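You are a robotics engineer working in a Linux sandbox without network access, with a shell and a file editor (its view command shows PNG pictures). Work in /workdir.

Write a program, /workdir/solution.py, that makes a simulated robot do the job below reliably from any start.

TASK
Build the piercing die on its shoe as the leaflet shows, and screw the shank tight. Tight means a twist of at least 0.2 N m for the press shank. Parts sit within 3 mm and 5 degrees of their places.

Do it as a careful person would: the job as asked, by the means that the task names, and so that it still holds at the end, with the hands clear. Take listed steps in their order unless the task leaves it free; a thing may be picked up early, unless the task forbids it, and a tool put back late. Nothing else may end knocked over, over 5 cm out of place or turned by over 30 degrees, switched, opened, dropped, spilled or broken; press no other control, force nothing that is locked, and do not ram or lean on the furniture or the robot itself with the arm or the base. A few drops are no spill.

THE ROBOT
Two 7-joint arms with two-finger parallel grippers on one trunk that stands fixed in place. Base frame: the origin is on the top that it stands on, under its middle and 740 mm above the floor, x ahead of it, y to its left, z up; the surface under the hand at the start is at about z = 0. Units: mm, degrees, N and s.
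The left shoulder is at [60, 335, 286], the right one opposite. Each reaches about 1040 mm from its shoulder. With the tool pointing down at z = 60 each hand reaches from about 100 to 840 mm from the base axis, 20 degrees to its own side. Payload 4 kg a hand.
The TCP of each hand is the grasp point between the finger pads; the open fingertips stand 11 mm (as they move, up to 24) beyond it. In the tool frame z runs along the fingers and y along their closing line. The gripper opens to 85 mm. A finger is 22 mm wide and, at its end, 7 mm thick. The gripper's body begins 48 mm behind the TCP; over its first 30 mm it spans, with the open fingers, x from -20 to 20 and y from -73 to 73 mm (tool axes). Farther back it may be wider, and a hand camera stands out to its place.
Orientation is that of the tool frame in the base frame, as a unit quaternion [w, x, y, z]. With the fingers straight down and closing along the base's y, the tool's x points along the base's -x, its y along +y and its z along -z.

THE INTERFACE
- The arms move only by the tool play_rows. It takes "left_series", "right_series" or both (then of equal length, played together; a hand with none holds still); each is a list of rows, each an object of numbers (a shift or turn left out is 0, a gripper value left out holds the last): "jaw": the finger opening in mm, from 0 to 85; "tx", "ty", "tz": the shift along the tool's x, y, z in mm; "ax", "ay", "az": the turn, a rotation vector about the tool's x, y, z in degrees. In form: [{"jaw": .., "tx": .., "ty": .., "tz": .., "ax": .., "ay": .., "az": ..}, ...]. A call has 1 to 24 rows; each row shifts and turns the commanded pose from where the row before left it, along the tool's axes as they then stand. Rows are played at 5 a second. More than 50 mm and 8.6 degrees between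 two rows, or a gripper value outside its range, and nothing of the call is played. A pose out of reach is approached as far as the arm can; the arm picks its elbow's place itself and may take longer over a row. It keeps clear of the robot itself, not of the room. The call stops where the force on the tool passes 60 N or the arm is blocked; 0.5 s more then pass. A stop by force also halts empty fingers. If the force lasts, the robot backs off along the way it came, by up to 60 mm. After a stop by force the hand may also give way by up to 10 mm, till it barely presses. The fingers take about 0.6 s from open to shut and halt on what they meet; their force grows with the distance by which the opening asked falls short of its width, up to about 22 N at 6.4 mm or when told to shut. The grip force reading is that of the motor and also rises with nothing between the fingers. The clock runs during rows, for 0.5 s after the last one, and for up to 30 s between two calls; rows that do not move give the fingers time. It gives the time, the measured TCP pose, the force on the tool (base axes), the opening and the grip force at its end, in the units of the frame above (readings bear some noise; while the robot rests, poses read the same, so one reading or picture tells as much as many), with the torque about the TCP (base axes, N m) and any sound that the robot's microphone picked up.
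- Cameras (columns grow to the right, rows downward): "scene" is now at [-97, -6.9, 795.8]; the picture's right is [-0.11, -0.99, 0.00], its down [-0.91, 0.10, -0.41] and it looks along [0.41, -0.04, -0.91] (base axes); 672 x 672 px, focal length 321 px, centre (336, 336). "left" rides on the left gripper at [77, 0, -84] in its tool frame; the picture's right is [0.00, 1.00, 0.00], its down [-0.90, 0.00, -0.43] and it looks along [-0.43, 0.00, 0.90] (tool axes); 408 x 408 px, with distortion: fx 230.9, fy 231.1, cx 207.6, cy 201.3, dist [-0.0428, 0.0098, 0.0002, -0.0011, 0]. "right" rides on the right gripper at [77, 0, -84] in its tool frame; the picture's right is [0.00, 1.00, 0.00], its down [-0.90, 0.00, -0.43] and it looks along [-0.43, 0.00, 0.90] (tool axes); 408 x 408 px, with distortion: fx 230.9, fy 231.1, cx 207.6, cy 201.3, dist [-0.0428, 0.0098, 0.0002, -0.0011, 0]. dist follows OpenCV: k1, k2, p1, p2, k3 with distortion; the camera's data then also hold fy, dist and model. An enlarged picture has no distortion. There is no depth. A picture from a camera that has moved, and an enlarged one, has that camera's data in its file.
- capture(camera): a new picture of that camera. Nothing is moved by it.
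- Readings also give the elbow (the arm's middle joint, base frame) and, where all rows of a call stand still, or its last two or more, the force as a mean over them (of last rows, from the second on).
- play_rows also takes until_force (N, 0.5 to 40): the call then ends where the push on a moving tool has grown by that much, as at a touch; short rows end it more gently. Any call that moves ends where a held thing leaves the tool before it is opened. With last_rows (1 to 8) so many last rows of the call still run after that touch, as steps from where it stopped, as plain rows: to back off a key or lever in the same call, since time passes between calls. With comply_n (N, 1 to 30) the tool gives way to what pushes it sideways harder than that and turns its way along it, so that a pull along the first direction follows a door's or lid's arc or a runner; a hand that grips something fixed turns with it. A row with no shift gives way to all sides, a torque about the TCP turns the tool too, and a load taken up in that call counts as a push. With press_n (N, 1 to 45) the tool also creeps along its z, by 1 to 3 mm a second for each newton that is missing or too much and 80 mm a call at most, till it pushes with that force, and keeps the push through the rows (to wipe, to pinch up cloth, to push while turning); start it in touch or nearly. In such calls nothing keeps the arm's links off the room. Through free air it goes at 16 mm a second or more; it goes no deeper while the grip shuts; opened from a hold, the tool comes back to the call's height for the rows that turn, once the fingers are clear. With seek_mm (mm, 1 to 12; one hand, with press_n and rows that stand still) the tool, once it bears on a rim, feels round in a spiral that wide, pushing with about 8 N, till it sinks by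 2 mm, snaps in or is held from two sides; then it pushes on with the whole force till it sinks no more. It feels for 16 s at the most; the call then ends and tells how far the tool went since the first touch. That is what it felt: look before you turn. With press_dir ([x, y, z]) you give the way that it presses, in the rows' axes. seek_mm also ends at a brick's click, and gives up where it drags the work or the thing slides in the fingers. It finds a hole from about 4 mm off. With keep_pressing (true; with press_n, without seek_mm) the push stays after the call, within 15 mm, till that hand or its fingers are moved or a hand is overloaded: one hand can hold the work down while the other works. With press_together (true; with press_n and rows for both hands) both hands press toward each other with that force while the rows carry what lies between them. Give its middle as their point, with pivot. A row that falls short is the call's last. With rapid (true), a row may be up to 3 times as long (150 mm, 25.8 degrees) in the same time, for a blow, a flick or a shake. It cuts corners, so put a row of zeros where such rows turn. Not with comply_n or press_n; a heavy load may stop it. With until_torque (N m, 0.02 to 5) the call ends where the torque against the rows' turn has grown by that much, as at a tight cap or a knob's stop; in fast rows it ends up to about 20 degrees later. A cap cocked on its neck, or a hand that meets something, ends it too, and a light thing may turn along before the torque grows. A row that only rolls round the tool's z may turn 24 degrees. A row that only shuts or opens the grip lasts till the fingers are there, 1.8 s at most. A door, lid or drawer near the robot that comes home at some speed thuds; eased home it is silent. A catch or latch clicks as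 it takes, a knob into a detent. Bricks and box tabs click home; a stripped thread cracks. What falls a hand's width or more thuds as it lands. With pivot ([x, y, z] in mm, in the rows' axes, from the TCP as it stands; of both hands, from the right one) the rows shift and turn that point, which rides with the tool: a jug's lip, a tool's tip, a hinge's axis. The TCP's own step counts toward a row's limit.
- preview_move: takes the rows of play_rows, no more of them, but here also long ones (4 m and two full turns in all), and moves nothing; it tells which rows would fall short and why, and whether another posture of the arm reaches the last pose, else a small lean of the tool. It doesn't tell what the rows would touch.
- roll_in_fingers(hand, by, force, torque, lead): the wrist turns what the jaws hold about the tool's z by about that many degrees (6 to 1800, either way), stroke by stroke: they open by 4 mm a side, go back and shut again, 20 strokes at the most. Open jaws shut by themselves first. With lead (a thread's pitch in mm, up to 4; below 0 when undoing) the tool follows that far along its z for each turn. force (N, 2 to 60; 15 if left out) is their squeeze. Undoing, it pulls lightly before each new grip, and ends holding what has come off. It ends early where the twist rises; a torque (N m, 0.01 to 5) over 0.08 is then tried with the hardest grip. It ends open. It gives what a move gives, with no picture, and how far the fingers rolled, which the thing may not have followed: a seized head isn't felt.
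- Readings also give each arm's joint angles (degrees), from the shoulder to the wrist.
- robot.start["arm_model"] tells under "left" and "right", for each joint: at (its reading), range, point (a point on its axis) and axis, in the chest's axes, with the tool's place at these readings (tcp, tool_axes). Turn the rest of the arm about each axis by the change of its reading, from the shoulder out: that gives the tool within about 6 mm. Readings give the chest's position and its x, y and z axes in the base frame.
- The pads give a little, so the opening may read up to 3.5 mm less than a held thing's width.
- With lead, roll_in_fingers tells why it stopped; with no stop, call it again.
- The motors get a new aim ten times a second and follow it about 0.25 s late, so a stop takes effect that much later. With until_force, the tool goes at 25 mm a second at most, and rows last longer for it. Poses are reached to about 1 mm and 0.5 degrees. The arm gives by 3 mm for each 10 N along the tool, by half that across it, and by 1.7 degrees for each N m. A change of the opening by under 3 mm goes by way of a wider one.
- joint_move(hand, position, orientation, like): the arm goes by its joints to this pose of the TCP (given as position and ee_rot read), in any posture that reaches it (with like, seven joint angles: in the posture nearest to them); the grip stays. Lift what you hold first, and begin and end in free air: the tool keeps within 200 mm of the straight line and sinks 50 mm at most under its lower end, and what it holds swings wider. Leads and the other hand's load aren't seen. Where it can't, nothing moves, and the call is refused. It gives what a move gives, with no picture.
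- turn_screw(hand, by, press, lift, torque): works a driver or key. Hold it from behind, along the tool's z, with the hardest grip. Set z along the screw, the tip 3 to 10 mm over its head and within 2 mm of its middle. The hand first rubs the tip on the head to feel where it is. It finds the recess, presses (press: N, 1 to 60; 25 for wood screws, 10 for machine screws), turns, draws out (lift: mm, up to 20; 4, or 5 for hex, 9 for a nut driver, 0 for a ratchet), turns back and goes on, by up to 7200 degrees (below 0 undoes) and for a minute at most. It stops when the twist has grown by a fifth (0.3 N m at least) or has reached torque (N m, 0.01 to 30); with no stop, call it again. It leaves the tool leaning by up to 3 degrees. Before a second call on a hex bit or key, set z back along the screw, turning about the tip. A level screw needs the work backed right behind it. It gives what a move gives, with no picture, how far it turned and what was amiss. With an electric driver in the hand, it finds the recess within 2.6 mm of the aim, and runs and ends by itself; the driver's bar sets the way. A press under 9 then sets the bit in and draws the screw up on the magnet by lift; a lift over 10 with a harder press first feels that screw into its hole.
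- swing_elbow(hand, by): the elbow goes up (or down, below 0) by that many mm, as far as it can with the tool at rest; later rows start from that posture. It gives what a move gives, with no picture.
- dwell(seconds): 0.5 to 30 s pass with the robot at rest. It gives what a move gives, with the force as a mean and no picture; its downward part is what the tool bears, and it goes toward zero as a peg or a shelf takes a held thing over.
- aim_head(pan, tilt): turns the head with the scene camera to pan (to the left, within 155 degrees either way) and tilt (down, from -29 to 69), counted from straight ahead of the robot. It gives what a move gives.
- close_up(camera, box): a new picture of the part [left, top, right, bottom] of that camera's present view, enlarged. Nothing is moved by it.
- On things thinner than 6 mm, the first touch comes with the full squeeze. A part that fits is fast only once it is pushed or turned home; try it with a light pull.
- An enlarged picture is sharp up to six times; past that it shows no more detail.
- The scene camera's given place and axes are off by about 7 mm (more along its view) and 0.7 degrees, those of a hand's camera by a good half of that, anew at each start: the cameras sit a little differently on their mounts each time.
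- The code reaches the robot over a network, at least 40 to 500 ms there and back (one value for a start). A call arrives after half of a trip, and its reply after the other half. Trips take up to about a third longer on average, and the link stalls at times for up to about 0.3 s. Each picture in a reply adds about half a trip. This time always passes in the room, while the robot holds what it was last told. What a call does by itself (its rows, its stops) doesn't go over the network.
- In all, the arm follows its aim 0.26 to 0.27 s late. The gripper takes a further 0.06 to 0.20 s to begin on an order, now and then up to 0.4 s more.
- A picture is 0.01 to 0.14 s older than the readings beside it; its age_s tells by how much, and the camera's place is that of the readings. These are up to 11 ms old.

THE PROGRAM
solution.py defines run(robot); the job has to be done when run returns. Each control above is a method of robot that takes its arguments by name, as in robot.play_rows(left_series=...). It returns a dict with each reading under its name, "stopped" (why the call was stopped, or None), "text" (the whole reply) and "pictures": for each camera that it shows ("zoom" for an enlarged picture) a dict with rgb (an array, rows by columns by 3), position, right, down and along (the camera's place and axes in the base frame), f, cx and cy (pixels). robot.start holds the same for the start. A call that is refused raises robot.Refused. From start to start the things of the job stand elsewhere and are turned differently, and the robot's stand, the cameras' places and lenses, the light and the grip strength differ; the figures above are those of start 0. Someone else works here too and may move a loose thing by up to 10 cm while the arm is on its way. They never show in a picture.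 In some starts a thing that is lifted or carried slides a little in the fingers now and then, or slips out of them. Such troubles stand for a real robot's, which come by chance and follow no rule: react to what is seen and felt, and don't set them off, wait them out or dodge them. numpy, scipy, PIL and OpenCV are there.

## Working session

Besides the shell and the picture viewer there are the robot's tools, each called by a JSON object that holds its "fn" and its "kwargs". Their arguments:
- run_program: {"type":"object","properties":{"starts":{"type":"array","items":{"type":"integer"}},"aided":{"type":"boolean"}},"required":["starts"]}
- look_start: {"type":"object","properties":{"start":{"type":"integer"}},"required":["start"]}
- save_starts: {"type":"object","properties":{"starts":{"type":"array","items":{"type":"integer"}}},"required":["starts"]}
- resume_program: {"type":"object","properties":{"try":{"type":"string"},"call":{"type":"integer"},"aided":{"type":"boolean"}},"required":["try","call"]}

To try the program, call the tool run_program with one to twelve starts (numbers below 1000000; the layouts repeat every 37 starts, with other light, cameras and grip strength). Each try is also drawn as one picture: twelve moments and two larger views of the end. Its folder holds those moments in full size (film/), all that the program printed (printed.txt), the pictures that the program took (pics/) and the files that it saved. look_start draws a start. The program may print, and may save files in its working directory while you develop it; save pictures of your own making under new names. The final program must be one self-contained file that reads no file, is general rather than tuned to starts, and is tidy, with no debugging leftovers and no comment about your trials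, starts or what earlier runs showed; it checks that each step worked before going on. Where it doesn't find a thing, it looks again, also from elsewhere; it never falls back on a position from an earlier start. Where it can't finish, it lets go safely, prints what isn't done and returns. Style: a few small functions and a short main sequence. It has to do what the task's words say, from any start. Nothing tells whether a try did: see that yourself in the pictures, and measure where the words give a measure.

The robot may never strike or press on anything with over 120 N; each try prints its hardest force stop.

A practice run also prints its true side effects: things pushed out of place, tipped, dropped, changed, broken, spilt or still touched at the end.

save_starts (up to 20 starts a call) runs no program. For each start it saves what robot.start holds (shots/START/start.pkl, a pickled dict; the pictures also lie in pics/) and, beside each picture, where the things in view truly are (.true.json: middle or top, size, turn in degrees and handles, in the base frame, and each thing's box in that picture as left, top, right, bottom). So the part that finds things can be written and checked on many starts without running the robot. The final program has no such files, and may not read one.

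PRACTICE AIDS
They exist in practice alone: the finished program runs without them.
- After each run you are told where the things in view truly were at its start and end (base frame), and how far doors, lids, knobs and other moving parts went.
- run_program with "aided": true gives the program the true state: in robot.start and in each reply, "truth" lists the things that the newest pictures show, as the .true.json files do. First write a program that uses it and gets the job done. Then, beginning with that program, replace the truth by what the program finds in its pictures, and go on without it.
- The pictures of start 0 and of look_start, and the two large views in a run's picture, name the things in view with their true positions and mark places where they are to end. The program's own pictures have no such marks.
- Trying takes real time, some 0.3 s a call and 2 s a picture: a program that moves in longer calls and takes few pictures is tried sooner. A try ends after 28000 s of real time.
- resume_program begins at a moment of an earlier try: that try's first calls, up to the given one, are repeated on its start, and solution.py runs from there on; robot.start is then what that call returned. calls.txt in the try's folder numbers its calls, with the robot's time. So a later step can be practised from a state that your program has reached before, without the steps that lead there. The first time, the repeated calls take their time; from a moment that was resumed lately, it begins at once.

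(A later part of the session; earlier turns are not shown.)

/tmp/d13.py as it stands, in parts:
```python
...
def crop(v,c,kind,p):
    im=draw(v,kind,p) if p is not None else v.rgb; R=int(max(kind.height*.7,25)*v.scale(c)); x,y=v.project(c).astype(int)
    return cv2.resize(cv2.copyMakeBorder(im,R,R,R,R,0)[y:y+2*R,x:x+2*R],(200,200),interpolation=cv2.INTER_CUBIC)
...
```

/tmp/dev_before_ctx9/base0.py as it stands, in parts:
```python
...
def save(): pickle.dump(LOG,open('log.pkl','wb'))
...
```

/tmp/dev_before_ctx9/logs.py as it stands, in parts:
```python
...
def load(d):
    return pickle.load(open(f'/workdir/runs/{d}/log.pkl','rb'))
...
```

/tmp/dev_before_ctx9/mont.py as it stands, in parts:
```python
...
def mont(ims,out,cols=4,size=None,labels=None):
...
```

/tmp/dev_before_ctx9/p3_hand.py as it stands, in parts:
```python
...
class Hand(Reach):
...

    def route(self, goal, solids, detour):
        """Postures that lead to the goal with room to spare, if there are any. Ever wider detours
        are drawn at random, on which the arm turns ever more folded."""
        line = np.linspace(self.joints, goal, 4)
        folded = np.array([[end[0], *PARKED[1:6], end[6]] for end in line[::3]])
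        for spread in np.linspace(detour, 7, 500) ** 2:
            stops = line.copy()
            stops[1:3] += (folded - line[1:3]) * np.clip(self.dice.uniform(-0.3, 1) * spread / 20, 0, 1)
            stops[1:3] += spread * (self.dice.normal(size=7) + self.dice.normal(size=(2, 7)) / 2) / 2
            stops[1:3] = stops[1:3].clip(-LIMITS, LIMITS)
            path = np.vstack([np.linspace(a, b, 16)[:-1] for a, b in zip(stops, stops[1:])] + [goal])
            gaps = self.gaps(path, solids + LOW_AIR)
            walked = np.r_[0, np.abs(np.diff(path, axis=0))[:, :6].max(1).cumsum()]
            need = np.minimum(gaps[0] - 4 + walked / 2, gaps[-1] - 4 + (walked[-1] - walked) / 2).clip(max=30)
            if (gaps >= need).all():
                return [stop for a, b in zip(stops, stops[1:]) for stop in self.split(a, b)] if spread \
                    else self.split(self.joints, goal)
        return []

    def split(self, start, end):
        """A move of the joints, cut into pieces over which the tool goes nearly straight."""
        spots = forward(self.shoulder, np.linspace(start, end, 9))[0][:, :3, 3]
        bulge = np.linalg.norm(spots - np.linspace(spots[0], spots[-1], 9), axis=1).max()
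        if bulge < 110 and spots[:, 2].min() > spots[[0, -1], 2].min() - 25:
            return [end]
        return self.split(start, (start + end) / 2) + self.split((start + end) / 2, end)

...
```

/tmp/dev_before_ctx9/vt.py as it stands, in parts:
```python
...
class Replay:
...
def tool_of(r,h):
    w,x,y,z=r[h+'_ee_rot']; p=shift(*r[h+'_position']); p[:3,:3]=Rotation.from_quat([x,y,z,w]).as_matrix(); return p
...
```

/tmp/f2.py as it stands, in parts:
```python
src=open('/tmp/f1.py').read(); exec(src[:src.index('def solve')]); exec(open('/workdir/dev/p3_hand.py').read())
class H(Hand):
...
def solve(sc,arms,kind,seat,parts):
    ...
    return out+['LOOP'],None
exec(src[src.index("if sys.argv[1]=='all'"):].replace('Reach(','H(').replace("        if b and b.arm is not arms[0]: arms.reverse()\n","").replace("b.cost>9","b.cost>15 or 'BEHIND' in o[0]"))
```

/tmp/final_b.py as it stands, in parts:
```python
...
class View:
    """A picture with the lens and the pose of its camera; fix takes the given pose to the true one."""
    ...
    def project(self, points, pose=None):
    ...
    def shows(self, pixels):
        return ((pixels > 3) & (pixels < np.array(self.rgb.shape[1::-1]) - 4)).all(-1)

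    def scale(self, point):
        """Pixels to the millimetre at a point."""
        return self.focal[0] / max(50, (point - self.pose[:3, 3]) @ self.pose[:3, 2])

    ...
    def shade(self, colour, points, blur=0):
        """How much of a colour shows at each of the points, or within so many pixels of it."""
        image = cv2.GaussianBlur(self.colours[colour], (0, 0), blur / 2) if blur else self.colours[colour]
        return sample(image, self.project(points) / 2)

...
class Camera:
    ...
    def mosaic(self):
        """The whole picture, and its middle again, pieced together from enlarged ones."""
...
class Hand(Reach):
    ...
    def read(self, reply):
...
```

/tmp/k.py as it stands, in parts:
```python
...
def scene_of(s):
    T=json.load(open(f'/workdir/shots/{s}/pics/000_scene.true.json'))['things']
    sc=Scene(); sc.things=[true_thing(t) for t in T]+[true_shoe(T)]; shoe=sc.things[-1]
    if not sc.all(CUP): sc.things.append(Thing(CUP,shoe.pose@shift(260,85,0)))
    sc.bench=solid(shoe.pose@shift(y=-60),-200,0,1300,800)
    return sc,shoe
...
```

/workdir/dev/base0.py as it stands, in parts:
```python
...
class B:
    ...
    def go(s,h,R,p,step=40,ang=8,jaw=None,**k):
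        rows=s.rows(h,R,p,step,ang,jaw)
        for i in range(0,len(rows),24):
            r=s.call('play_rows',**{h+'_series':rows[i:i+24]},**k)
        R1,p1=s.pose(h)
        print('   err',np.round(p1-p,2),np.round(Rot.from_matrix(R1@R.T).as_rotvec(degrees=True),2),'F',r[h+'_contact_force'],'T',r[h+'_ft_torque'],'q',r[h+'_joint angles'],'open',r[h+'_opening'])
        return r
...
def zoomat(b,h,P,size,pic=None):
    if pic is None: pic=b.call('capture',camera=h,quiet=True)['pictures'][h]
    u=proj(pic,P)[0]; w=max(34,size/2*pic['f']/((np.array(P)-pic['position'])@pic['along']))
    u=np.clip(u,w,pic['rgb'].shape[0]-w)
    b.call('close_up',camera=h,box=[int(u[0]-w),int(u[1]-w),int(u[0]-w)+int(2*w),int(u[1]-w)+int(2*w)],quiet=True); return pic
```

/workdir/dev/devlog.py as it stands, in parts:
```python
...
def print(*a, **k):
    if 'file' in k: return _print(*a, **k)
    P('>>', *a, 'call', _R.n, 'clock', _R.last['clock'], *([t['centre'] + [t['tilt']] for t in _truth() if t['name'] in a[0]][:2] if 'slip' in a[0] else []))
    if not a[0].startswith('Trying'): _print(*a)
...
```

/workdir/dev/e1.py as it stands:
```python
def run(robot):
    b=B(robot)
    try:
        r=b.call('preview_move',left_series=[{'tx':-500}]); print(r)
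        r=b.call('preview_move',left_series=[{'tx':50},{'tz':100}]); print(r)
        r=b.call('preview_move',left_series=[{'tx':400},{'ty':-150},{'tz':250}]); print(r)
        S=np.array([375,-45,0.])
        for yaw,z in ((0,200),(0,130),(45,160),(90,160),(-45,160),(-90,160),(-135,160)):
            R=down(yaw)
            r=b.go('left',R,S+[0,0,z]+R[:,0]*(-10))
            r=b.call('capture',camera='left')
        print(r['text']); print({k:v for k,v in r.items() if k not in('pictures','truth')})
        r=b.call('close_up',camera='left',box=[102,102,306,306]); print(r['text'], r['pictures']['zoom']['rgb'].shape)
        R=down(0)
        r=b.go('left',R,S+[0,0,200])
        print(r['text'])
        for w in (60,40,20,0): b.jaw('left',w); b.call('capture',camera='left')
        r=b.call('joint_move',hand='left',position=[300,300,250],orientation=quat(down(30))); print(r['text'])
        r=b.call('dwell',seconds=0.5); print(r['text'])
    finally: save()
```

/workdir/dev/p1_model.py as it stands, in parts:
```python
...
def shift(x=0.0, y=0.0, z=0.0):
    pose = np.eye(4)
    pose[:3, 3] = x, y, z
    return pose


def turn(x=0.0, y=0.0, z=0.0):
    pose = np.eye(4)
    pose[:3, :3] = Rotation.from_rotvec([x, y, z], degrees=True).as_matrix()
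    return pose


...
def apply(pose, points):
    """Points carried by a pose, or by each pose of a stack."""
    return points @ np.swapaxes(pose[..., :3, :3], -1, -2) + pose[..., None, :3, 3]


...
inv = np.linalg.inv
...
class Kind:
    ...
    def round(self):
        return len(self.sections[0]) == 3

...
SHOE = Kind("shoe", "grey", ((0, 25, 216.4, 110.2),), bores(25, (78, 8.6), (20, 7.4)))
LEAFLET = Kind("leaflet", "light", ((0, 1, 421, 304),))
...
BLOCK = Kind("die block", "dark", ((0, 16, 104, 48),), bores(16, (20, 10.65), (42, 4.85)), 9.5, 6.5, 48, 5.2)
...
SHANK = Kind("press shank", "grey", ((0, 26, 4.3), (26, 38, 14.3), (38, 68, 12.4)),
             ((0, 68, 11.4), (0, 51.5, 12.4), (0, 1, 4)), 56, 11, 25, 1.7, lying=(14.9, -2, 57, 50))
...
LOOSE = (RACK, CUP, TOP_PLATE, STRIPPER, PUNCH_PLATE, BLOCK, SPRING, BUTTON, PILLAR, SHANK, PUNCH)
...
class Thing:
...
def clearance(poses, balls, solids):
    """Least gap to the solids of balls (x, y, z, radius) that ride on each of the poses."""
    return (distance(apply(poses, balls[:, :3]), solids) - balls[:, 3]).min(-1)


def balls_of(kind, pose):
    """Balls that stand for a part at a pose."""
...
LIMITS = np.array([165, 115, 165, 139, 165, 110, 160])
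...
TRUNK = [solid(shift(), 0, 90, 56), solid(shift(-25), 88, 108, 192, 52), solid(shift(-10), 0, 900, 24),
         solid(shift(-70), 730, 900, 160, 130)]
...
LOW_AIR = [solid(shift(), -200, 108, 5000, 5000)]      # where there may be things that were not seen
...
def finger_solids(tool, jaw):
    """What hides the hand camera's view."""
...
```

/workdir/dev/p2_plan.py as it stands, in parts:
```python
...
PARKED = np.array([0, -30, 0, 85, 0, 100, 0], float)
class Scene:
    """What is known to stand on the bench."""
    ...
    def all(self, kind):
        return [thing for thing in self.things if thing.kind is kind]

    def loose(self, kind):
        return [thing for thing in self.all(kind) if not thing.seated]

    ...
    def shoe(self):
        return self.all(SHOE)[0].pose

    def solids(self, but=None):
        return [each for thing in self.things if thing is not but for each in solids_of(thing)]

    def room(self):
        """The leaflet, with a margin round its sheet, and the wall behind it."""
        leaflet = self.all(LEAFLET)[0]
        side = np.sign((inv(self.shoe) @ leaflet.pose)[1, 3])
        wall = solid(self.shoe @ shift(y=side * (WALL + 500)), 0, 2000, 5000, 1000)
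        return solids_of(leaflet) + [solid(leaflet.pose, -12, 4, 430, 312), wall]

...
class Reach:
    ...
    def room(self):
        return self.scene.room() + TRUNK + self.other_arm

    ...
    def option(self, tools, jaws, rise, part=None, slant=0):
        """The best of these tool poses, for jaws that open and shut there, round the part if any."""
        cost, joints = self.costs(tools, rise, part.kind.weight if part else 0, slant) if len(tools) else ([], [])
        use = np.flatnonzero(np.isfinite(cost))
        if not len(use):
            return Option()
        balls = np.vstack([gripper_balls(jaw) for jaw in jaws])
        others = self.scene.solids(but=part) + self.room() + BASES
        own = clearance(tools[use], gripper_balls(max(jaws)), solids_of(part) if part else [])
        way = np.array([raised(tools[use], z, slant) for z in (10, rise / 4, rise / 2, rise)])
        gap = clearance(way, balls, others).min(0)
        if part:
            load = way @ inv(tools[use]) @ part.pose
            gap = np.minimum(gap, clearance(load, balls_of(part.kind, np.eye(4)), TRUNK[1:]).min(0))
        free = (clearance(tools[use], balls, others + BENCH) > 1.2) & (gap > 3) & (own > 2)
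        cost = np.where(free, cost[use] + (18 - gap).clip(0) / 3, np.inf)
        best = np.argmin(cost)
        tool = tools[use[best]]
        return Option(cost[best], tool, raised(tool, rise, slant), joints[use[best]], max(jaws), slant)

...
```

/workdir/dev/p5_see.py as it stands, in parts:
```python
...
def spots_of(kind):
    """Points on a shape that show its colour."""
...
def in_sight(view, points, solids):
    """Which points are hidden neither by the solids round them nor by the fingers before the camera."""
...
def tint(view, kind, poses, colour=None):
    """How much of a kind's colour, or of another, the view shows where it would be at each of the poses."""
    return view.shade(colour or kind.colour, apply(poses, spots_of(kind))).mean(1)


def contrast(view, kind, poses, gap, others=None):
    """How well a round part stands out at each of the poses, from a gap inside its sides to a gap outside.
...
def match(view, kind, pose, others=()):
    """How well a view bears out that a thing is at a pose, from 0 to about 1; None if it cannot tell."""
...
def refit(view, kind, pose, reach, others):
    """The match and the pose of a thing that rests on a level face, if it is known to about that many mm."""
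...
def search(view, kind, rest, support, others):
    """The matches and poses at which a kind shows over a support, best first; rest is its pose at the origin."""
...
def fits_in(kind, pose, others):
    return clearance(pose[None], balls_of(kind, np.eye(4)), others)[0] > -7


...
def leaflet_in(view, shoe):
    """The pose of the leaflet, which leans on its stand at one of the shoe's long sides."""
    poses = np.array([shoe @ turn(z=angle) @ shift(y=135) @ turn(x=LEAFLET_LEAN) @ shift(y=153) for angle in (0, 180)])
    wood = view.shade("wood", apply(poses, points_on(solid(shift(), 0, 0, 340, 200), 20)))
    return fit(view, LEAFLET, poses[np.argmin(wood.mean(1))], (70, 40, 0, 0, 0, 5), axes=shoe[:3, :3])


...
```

View /workdir/runs/035_start300/film.png

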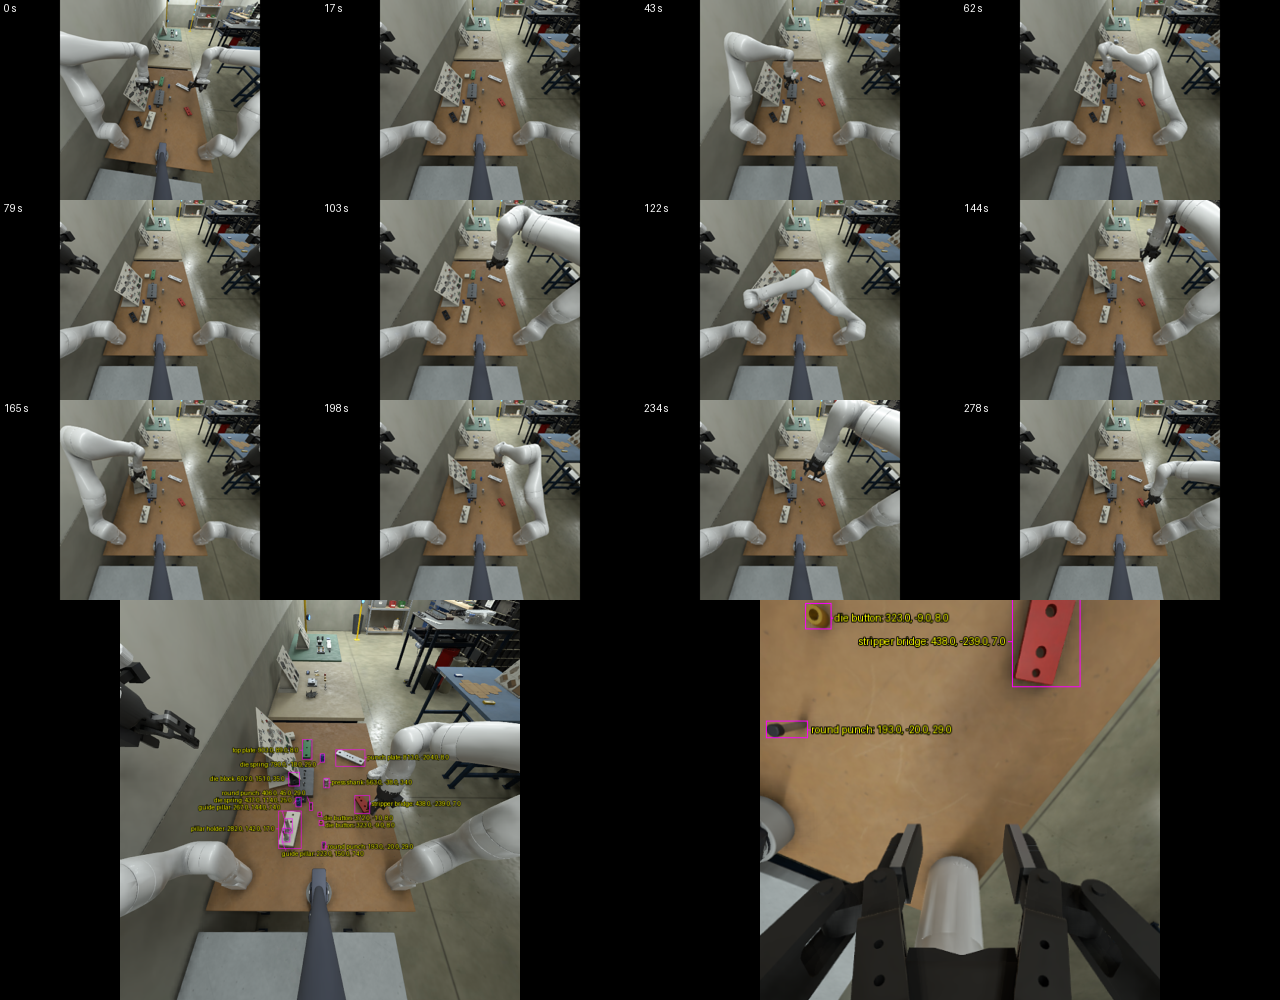

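```bash
cd /workdir; cat runs/035_start300/calls.txt | awk '{printf "%s %s %s | ", $1,$2,$4}' | sed 's/close_up/cu/g; s/play_rows/pr/g; s/joint_move/jm/g'; echo; ls runs/035_start300/pics | grep png | tr '\n' ' ' | sed 's/.png//g'; cat runs/035_start300/printed.txt; cat dev/layouts/4.txt 2>/dev/null | head -2; python3 -c "
import json
for t in json.load(open('/workdir/shots/4/pics/000_scene.true.json'))['things']: print(t['name'],t['centre'],t['yaw'])"
```

```text
1 8.2 jm | 2 16.1 jm | 3 17.3 aim_head | 4 17.4 capture | 5 17.5 cu | 6 17.7 cu | 7 17.8 cu | 8 17.9 cu | 9 18.1 cu | 10 18.2 cu | 11 24.9 jm | 12 28.3 jm | 13 28.3 cu | 14 28.5 cu | 15 28.6 cu | 16 34.4 jm | 17 34.5 cu | 18 34.6 cu | 19 34.7 cu | 20 37.0 jm | 21 37.0 cu | 22 37.2 cu | 23 37.3 cu | 24 43.2 jm | 25 43.2 cu | 26 43.3 cu | 27 43.5 cu | 28 49.0 jm | 29 52.4 jm | 30 55.8 jm | 31 55.9 cu | 32 56.0 cu | 33 56.1 cu | 34 62.1 jm | 35 62.2 cu | 36 62.3 cu | 37 62.5 cu | 38 64.6 jm | 39 64.7 cu | 40 64.8 cu | 41 64.9 cu | 42 69.8 jm | 43 69.9 cu | 44 70.0 cu | 45 70.2 cu | 46 75.9 jm | 47 78.9 jm | 48 79.0 capture | 49 79.1 cu | 50 79.3 cu | 51 79.4 cu | 52 79.5 cu | 53 79.7 cu | 54 79.8 cu | 55 90.5 pr | 56 93.1 jm | 57 95.9 jm | 58 96.0 cu | 59 96.3 cu | 60 97.4 pr | 61 98.7 pr | 62 98.7 cu | 63 100.0 pr | 64 102.9 jm | 65 105.5 jm | 66 105.6 capture | 67 105.7 cu | 68 105.8 cu | 69 106.0 cu | 70 106.1 cu | 71 106.2 cu | 72 106.3 cu | 73 110.2 pr | 74 114.6 jm | 75 117.5 jm | 76 119.6 jm | 77 119.7 cu | 78 119.9 cu | 79 121.8 pr | 80 122.9 pr | 81 123.0 cu | 82 124.6 pr | 83 126.0 pr | 84 127.6 pr | 85 128.4 pr | 86 129.3 pr | 87 129.3 cu | 88 131.2 pr | 89 132.6 pr | 90 133.8 pr | 91 133.8 cu | 92 135.9 jm | 93 137.4 jm | 94 139.0 jm | 95 141.4 pr | 96 144.1 jm | 97 146.5 jm | 98 146.6 capture | 99 146.7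 cu | 100 146.8 cu | 101 147.0 cu | 102 147.1 cu | 103 147.2 cu | 104 147.4 cu | 105 156.2 jm | 106 156.3 cu | 107 159.1 jm | 108 159.2 cu | 109 162.3 jm | 110 162.4 cu | 111 165.2 jm | 112 165.3 cu | 113 169.3 jm | 114 169.4 cu | 115 171.4 jm | 116 171.4 cu | 117 175.3 jm | 118 175.3 cu | 119 179.1 jm | 120 179.3 cu | 121 182.0 jm | 122 184.2 jm | 123 186.4 jm | 124 188.5 jm | 125 190.9 jm | 126 191.0 cu | 127 194.7 jm | 128 194.7 cu | 129 198.1 jm | 130 198.1 cu | 131 199.8 jm | 132 199.9 cu | 133 202.3 jm | 134 202.4 cu | 135 204.3 jm | 136 204.4 cu | 137 206.4 jm | 138 206.5 cu | 139 208.4 jm | 140 208.5 cu | 141 210.3 jm | 142 210.4 cu | 143 213.9 jm | 144 214.0 cu | 145 216.9 jm | 146 217.0 cu | 147 221.8 jm | 148 225.5 jm | 149 225.6 cu | 150 230.3 jm | 151 234.3 jm | 152 238.4 jm | 153 238.5 cu | 154 242.5 jm | 155 242.6 cu | 156 246.2 jm | 157 246.2 cu | 158 249.9 jm | 159 252.8 jm | 160 255.3 jm | 161 257.4 jm | 162 259.8 jm | 163 259.9 cu | 164 262.5 jm | 165 262.6 cu | 166 265.5 jm | 167 265.6 cu | 168 270.7 jm | 169 272.7 jm | 170 275.1 jm | 171 278.0 jm | 172 278.1 cu | 
000_left 000_right 000_scene 006_scene 007_zoom 008_zoom 009_zoom 010_zoom 011_zoom 012_zoom 016_zoom 017_zoom 018_zoom 021_zoom 022_zoom 023_zoom 025_zoom 026_zoom 027_zoom 030_zoom 031_zoom 032_zoom 038_zoom 039_zoom 040_zoom 043_zoom 044_zoom 045_zoom 047_zoom 048_zoom 049_zoom 052_zoom 053_zoom 054_zoom 058_scene 059_zoom 060_zoom 061_zoom 062_zoom 063_zoom 064_zoom 070_zoom 071_zoom 074_zoom 079_scene 080_zoom 081_zoom 082_zoom 083_zoom 084_zoom 085_zoom 091_zoom 092_zoom 096_zoom 103_zoom 107_zoom 116_scene 117_zoom 118_zoom 119_zoom 120_zoom 121_zoom 122_zoom 125_zoom 127_zoom 129_zoom 132_zoom 134_zoom 136_zoom 139_zoom 141_zoom 148_zoom 150_zoom 153_zoom 155_zoom 157_zoom 159_zoom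 161_zoom 163_zoom 166_zoom 168_zoom 170_zoom 174_zoom 179_zoom 181_zoom 183_zoom 190_zoom 192_zoom 195_zoom 200_zoom Trying again: the die block is not where it was.
Trying again: the die block slipped out of the fingers.
Stopped: the die block is nowhere to be seen. Not done: die block, die button, die button, stripper bridge, guide pillar, guide pillar, die spring, die spring, punch plate, round punch, round punch, top plate, press shank, tightening the shank
guide pillar [223.0, 150.0, 74.0] -7.0
die button [372.0, -1.0, 8.0] -89.0
die spring [425.0, 172.0, 25.0] 151.0
round punch [406.0, 46.0, 29.0] -11.0
guide pillar [267.0, 144.0, 74.0] -7.0
die button [323.0, -8.0, 8.0] -49.0
die spring [790.0, -18.0, 25.0] -74.0
round punch [193.0, -20.0, 29.0] -74.0
die block [256.0, 259.0, 8.0] 35.0
stripper bridge [438.0, -239.0, 7.0] 22.0
punch plate [813.0, -204.0, 8.0] -123.0
top plate [901.0, 93.0, 8.0] -3.0
press shank [563.0, -38.0, 34.0] -25.0
pillar holder [282.0, 143.0, 17.0] -7.0
leaflet [586.0, 321.0, 133.0] 2.0
```

```bash
cd /workdir; cat > /tmp/r1.py <<'E'
exec(open('/workdir/dev/final_d.txt').read())
import json
from PIL import Image
np.set_printoptions(suppress=True,precision=1,linewidth=200)
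D='/workdir/runs/035_start300/pics/'
def V(f):
    d=json.load(open(D+f+'.json')); d['rgb']=np.array(Image.open(D+f+'.png').convert('RGB')); return View(d,np.eye(4))
for f in ('006_scene','058_scene','079_scene','116_scene'):
    p=leaflet_in(V(f),shift(590,90)); print(f,p[:3,3],np.degrees(np.arctan2(p[1,0],p[0,0])))
fs=['070_zoom','071_zoom','074_zoom','091_zoom','096_zoom','103_zoom','107_zoom','125_zoom']
for f in fs: print(f,V(f).given[:3,3],V(f).given[:3,2]*10)
W=Image.new('RGB',(1632,816+672))
for k,f in enumerate(fs): W.paste(Image.open(D+f+'.png'),(k%4*408,k//4*408))
for k,f in enumerate(['079_scene','116_scene']): W.paste(Image.open(D+f+'.png').crop((130,170,466,506)).resize((672,672)),(k*680,816))
W.save('/tmp/m.png')
E
python3 /tmp/r1.py; ls runs/035_start300; sed -n 88,97p runs/035_start300/calls.txt
```

```text
006_scene [586.8 304.8 132.5] 1.2073603180796937
058_scene [586.8 304.8 132.5] 1.212533565364134
079_scene [586.8 304.8 132.5] 1.2098402034767282
116_scene [651.8 255.8 132.5] -1.018898237394513
070_zoom [269.7 270.6 298.2] [  0.7   0.5 -10. ]
071_zoom [270.2 270.6 298.1] [  0.7   0.5 -10. ]
074_zoom [270.8 270.1 182.4] [  0.6   0.4 -10. ]
091_zoom [307.4 357.4 221.9] [ -0.8  -0.6 -10. ]
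096_zoom [310.1 354.5 176.7] [ -0.8  -0.5 -10. ]
103_zoom [309.7 354.  132.3] [ -0.8  -0.5 -10. ]
107_zoom [309.2 354.4 221.9] [-0.8 -0.6 -9.9]
125_zoom [745.3 244.5 323.2] [-1.3 -1.3 -9.8]
calls.txt
film
film.png
pics
printed.txt
solution.py
88 131.2 s play_rows
89 132.6 s play_rows
90 133.8 s play_rows
91 133.8 s close_up
92 135.9 s joint_move
93 137.4 s joint_move
94 139.0 s joint_move
95 141.4 s play_rows
96 144.1 s joint_move
97 146.5 s joint_move
```

View /tmp/m.png

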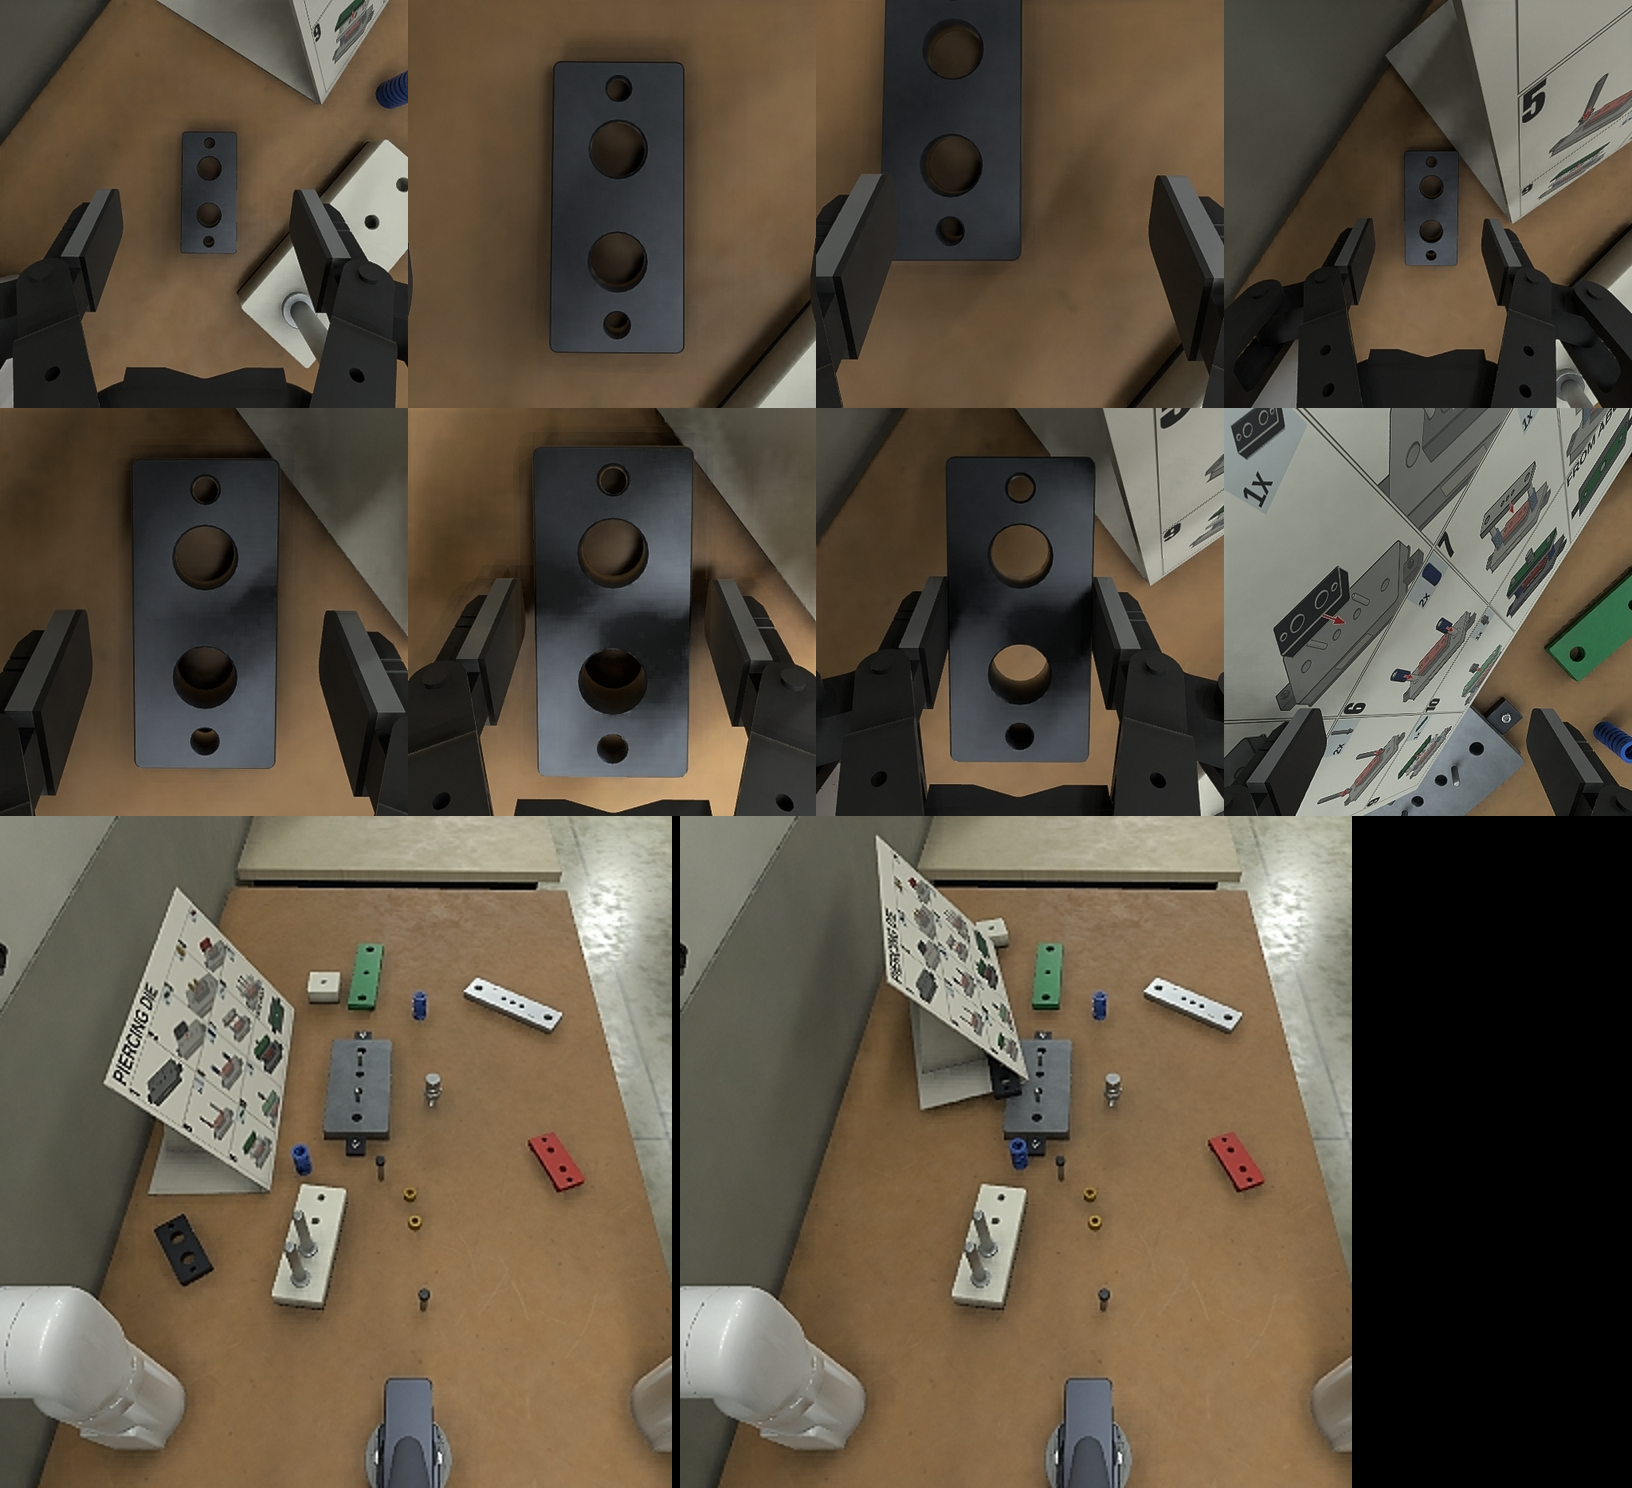

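```bash
cd /workdir; cat > /tmp/f10.py <<'E'
import sys
src=open('/tmp/f2.py').read(); exec(src[:src.index("exec(src[src.index(\"if sys")])
def go(h,j,out,what):
    t0=time.time(); S=h.room()+h.scene.solids(but=h.part); r=h.route(j,S,0)
    if r:
        st=[h.joints]+r; path=np.vstack([np.linspace(a,b,60) for a,b in zip(st,st[1:])]); g=h.gaps(path,S)
        out.append('%s gaps %.0f..min %.0f..%.0f n%d %.1fs'%(what,g[0],g.min(),g[-1],len(r),time.time()-t0))
    else: out.append('NOWAY '+what)
    h.joints=j*1
for x,y in [(320,305),(317,315),(310,320),(315,280)]:
    sc=scene_of(4); p=sc.loose(BLOCK)[0]; p.pose=shift(x,y)@turn(z=36)
    print(x,y,solve(sc,[H(-1,sc),H(1,sc)],BLOCK,sc.shoe@shift(0,0,25),[p])[0],flush=True)
E
export OMP_NUM_THREADS=1; python3 /tmp/f10.py
python3 - <<'E'
p='/workdir/dev/p3_hand.py'; s=open(p).read()
old=s[s.index("    def route("):s.index("    def split(")]
new='''    def keeps_clear(self, path, solids, rate):
        """Whether a path keeps well off the solids; from its ends, the gap has to grow by rate mm a degree."""
        gaps, walked = self.gaps(path, solids), rate * np.r_[0, np.abs(np.diff(path, axis=0))[:, :6].max(1).cumsum()]
        return (gaps >= (np.minimum(gaps[0] + walked, gaps[-1] + walked[-1] - walked) - 4).clip(max=30)).all()

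    def route(self, goal, solids, detour):
        """Postures that lead to the goal with room to spare, if there are any. Ever wider detours
        are drawn at random, on which the arm turns ever more folded."""
        line = np.linspace(self.joints, goal, 4)
        folded = np.array([[end[0], *PARKED[1:6], end[6]] for end in line[::3]])
        for rate, spread in product((1.5, 0.5), np.linspace(detour, 7, 500) ** 2):
            stops = line.copy()
            stops[1:3] += (folded - line[1:3]) * np.clip(self.dice.uniform(-0.3, 1) * spread / 20, 0, 1)
            stops[1:3] += spread * (self.dice.normal(size=7) + self.dice.normal(size=(2, 7)) / 2) / 2
            stops[1:3] = stops[1:3].clip(-LIMITS, LIMITS)
            path = np.vstack([np.linspace(a, b, 20)[:-1] for a, b in zip(stops, stops[1:])] + [goal])
            if self.keeps_clear(path, LOW_AIR, 0.5) and self.keeps_clear(path, solids, rate):
                return [stop for a, b in zip(stops, stops[1:]) for stop in self.split(a, b)] if spread \\
                    else self.split(self.joints, goal)
        return []

'''
open(p,'w').write(s.replace(old,new))
E
python3 /tmp/f10.py
```

```text
320 305 ['r c10 l40', 'pick gaps 73..min 32..35 n3 0.6s', 'place gaps -4..min -9..73 n3 0.7s']
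317 315 ['r c10 l40', 'pick gaps 73..min 28..31 n3 0.4s', 'place gaps -2..min -2..73 n3 0.6s']
310 320 ['r c10 l40', 'pick gaps 73..min 26..28 n3 0.6s', 'place gaps 6..min 4..73 n3 0.7s']
315 280 ['r c9 l30', 'pick gaps 73..min 22..22 n2 0.0s', 'place gaps 9..min 7..73 n3 0.4s']
320 305 ['r c10 l40', 'pick gaps 73..min 29..35 n3 0.6s', 'place gaps -4..min -6..73 n3 0.8s']
317 315 ['r c10 l40', 'pick gaps 73..min 30..31 n3 0.8s', 'place gaps -2..min -5..73 n3 0.7s']
310 320 ['r c10 l40', 'pick gaps 73..min 28..28 n3 1.1s', 'place gaps 6..min 5..73 n3 0.9s']
315 280 ['r c9 l30', 'pick gaps 73..min 22..22 n2 0.0s', 'place gaps 9..min 8..73 n3 0.5s']
```

```bash
cd /workdir; python3 - <<'E'
p='/workdir/dev/p2_plan.py'; s=open(p).read()
old='''            load = way @ inv(tools[use]) @ part.pose
            gap = np.minimum(gap, clearance(load, balls_of(part.kind, np.eye(4)), TRUNK[1:]).min(0))
'''
new='''            load, shape = way @ inv(tools[use]) @ part.pose, balls_of(part.kind, np.eye(4))
            gap = np.minimum(gap, clearance(load, shape, TRUNK[1:]).min(0))
            gap = np.minimum(gap, clearance(load[1:] if slant else load[-1:], shape, others).min(0) - 8)
'''
assert old in s
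open(p,'w').write(s.replace(old,new))
E
export OMP_NUM_THREADS=1; python3 /tmp/f10.py; (timeout 400 python3 /tmp/f2.py all 0 2 4 6 8 10 12 14 16 18 20 24 26 32 34 36 > /tmp/a1.txt 2>&1 & timeout 400 python3 /tmp/f2.py all 1 3 5 7 9 11 13 15 17 19 21 22 23 25 28 33 35 > /tmp/a2.txt 2>&1; wait); cat /tmp/a1.txt /tmp/a2.txt | cut -c1-330
```

```text
320 305 ['r c16 l30s', 'pick gaps 73..min 42..42 n2 0.0s', 'place gaps 42..min 31..73 n3 0.4s']
317 315 ['r c16 l30s', 'pick gaps 73..min 33..33 n2 0.0s', 'place gaps 33..min 30..73 n3 0.4s']
310 320 ['r c14 l30s', 'pick gaps 73..min 28..28 n2 0.0s', 'place gaps 28..min 28..73 n3 0.4s']
315 280 ['r c14 l30s', 'pick gaps 73..min 56..56 n2 0.0s', 'place gaps 41..min 38..73 n1 0.0s']
0 2s []
2 3s [('die button', ['r c7 l30 STAGE', 'l c5 l-0'])]
4 3s [('top plate', ['l c18 l50'])]
6 6s [('top plate', ['r c10 l45 DRAG[-130.  -75.]', 'r c15 l50'])]
8 3s [('top plate', ['l c21 l50'])]
10 7s [('top plate', ['r c7 l45 DRAG[-130.  -75.]', 'r c11 l50'])]
12 10s [('die block', ['l c8 l35 DRAG[-130.   75.]', 'l c5 l20'])]
14 74s [('die button', ['l c8 l30 STAGE', 'l c3 l-0']), ('punch plate', ['r c7 l20 DRAG[-150.    0.]', 'r c2 l10']), ('top plate', ['l c9 l52 DRAG[-130.  -75.]', 'l c6 l35 DRAG[-130.  -75.]', 'r c7 l20'])]
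16 6s [('top plate', ['r c24 l-0 DRAG[-50.   0.]', 'r c3 l-0'])]
18 4s [('die button', ['l c12 l-40 STAGE', 'l c3 l-0'])]
20 2s []
24 2s []
26 4s [('die block', ['l c14 l-40 BEHIND'])]
32 2s []
34 9s [('punch plate', ['r c7 l35 DRAG[-150.    0.]', 'r c5 l30']), ('top plate', ['l c17 l50'])]
36 2s []
1 4s []
3 2s []
5 2s []
7 23s [('die block', ['r c14 l35 DRAG[ 50. -87.]', 'r c7 l20']), ('top plate', ['l c19 l45 DRAG[-87. -50.]', 'l c18 l35 DRAG[-100.    0.]', 'l c14 l30'])]
9 2s []
11 10s [('top plate', ['l c20 l45 DRAG[-150.    0.]', 'l c15 l30'])]
13 21s [('top plate', ['r c14 l-58 DRAG[ -75. -130.]', 'r c8 l-35 DRAG[-130.  -75.]', 'r c6 l20'])]
15 2s []
17 3s [('top plate', ['l c20 l50'])]
19 4s []
21 3s []
22 11s [('punch plate', ['l c27 l50 STAGE', 'l c1 l-0'])]
23 5s [('die block', ['l c16 l-30']), ('die button', ['l c6 l-20 STAGE', 'l c3 l-0']), ('die spring', ['l c16 l-20s'])]
25 3s []
28 43s [('die spring', ['l c9 l-20 BEHIND']), ('punch plate', ['r c24 l-45 DRAG[-75. 130.] BEHIND', 'l c17 l-20 DRAG[ 75. 130.] BEHIND', 'l c3 l-10 BEHIND']), ('press shank', ['l c17 l30'])]
33 5s [('punch plate', ['r c22 l-50 STAGE', 'r c1 l-0'])]
35 2s []
```

```bash
cd /workdir; cat > /tmp/r2.py <<'E'
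exec(open('/workdir/dev/vt.py').read())
L=load('034_start74'); K={k.name:k for k in (SHOE,LEAFLET)+LOOSE}
tag=[t for n,k,r,t in L if t and t['tag']=='find'][-1]
fix={}
for n,k,r,t in L:
    if t and 'hand' in t: fix[t['hand']]=t['fix']
sc=Scene(); sc.bench=tag['bench']; sc.things=[Thing(K[a],b,c) for a,b,c in tag['things']]; sc.gone=[Thing(K[a],b) for a,b in tag['gone']]; sc.astray={SHANK}
ims=[]; V=[]
P=[pic(r) for n,k,r,t in L if t is tag and r and r['pictures']][:7]
c=Camera(Replay(P),'scene'); c.fix=tag['fix']; V.append(c.mosaic()[1])
for n,k,r,t in L:
    if r and 'left_position' in r: last=r
    if t is tag and n=='close_up' and k['camera']!='scene':
        h=k['camera']; V.append(View(pic(r),fix[h],finger_solids(tool_of(last,h),last[h+'_opening'])))
pickle.dump((sc.bench,tag['things'],[(v.rgb,v.given,v.pose,v.focal,v.centre,v.blinds) for v in V]),open('/tmp/v74.pkl','wb'))
true=shift(314.9,-29.1)@turn(z=123)@shift(-34)@SHANK.on_its_side
for i,v in enumerate(V):
    px=v.project(np.array([[314,-30,14.]]))[0]
    if v.shows(px):
        o=sc.solids(); m=match(v,SHANK,true,o); f=search(v,SHANK,SHANK.on_its_side,sc.bench,o+TRUNK); top=apply(true,spots_of(SHANK)).mean(0)[None]; s=v.scale(top[0])
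        print(i,'scale %.1f'%s,'match',m,'refit %.2f'%refit(v,SHANK,true,8,o)[0],'tint',tint(v,SHANK,true[None]),'con',contrast(v,SHANK,true[None],3),'sh',v.shade('grey',top,4*s),v.shade('grey',top,22*s),'sight',in_sight(v,apply(true,np.linspace((0,0,0),(0,0,68),7)),o)*1,'fits',fits_in(SHANK,true,o),[(round(float(a),2),b[:2,3].round()) for a,b in f[:2]])
        r=int(70*s); ims.append(cv2.getRectSubPix(v.rgb,(2*r,2*r),tuple(px)))
mont(ims,5,'/tmp/m.png',250)
E
export OMP_NUM_THREADS=1; python3 /tmp/r2.py
```

```text
0 scale 1.5 match 0.5196135208598132 refit 0.57 tint [0.9] con [0.5] sh [0.8] [0.4] sight [1 1 1 1 1 1 1] fits True [(0.57, array([334., -58.])), (0.4, array([284.,  22.]))]
2 scale 1.2 match 0.33898498793100734 refit 0.44 tint [1.] con [0.4] sh [1.] [0.5] sight [1 1 1 1 1 1 1] fits True [(0.48, array([330., -61.])), (0.48, array([329., -61.]))]
5 scale 0.7 match None refit 0.00 tint [0.] con [0.] sh [0.] [0.] sight [0 0 0 0 0 0 0] fits True []
10 scale 0.8 match 0.6010418050750642 refit 0.62 tint [1.] con [0.5] sh [0.9] [0.4] sight [0 0 0 1 1 1 1] fits True [(0.33, array([286.,  19.])), (0.31, array([283.,  27.]))]
11 scale 0.7 match None refit 0.00 tint [0.] con [0.] sh [0.] [0.1] sight [0 0 0 0 0 0 0] fits True [(0.12, array([519., 108.]))]
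23 scale 1.1 match 0.5152145496182338 refit 0.53 tint [0.9] con [0.5] sh [0.8] [0.3] sight [1 1 1 1 1 1 1] fits True [(0.53, array([333., -58.])), (0.41, array([284.,  22.]))]
26 scale 1.2 match 0.5287333564643123 refit 0.60 tint [1.] con [0.5] sh [0.9] [0.4] sight [0 0 0 1 1 1 1] fits True [(0.43, array([ 65., 273.])), (0.38, array([110., 302.]))]
```

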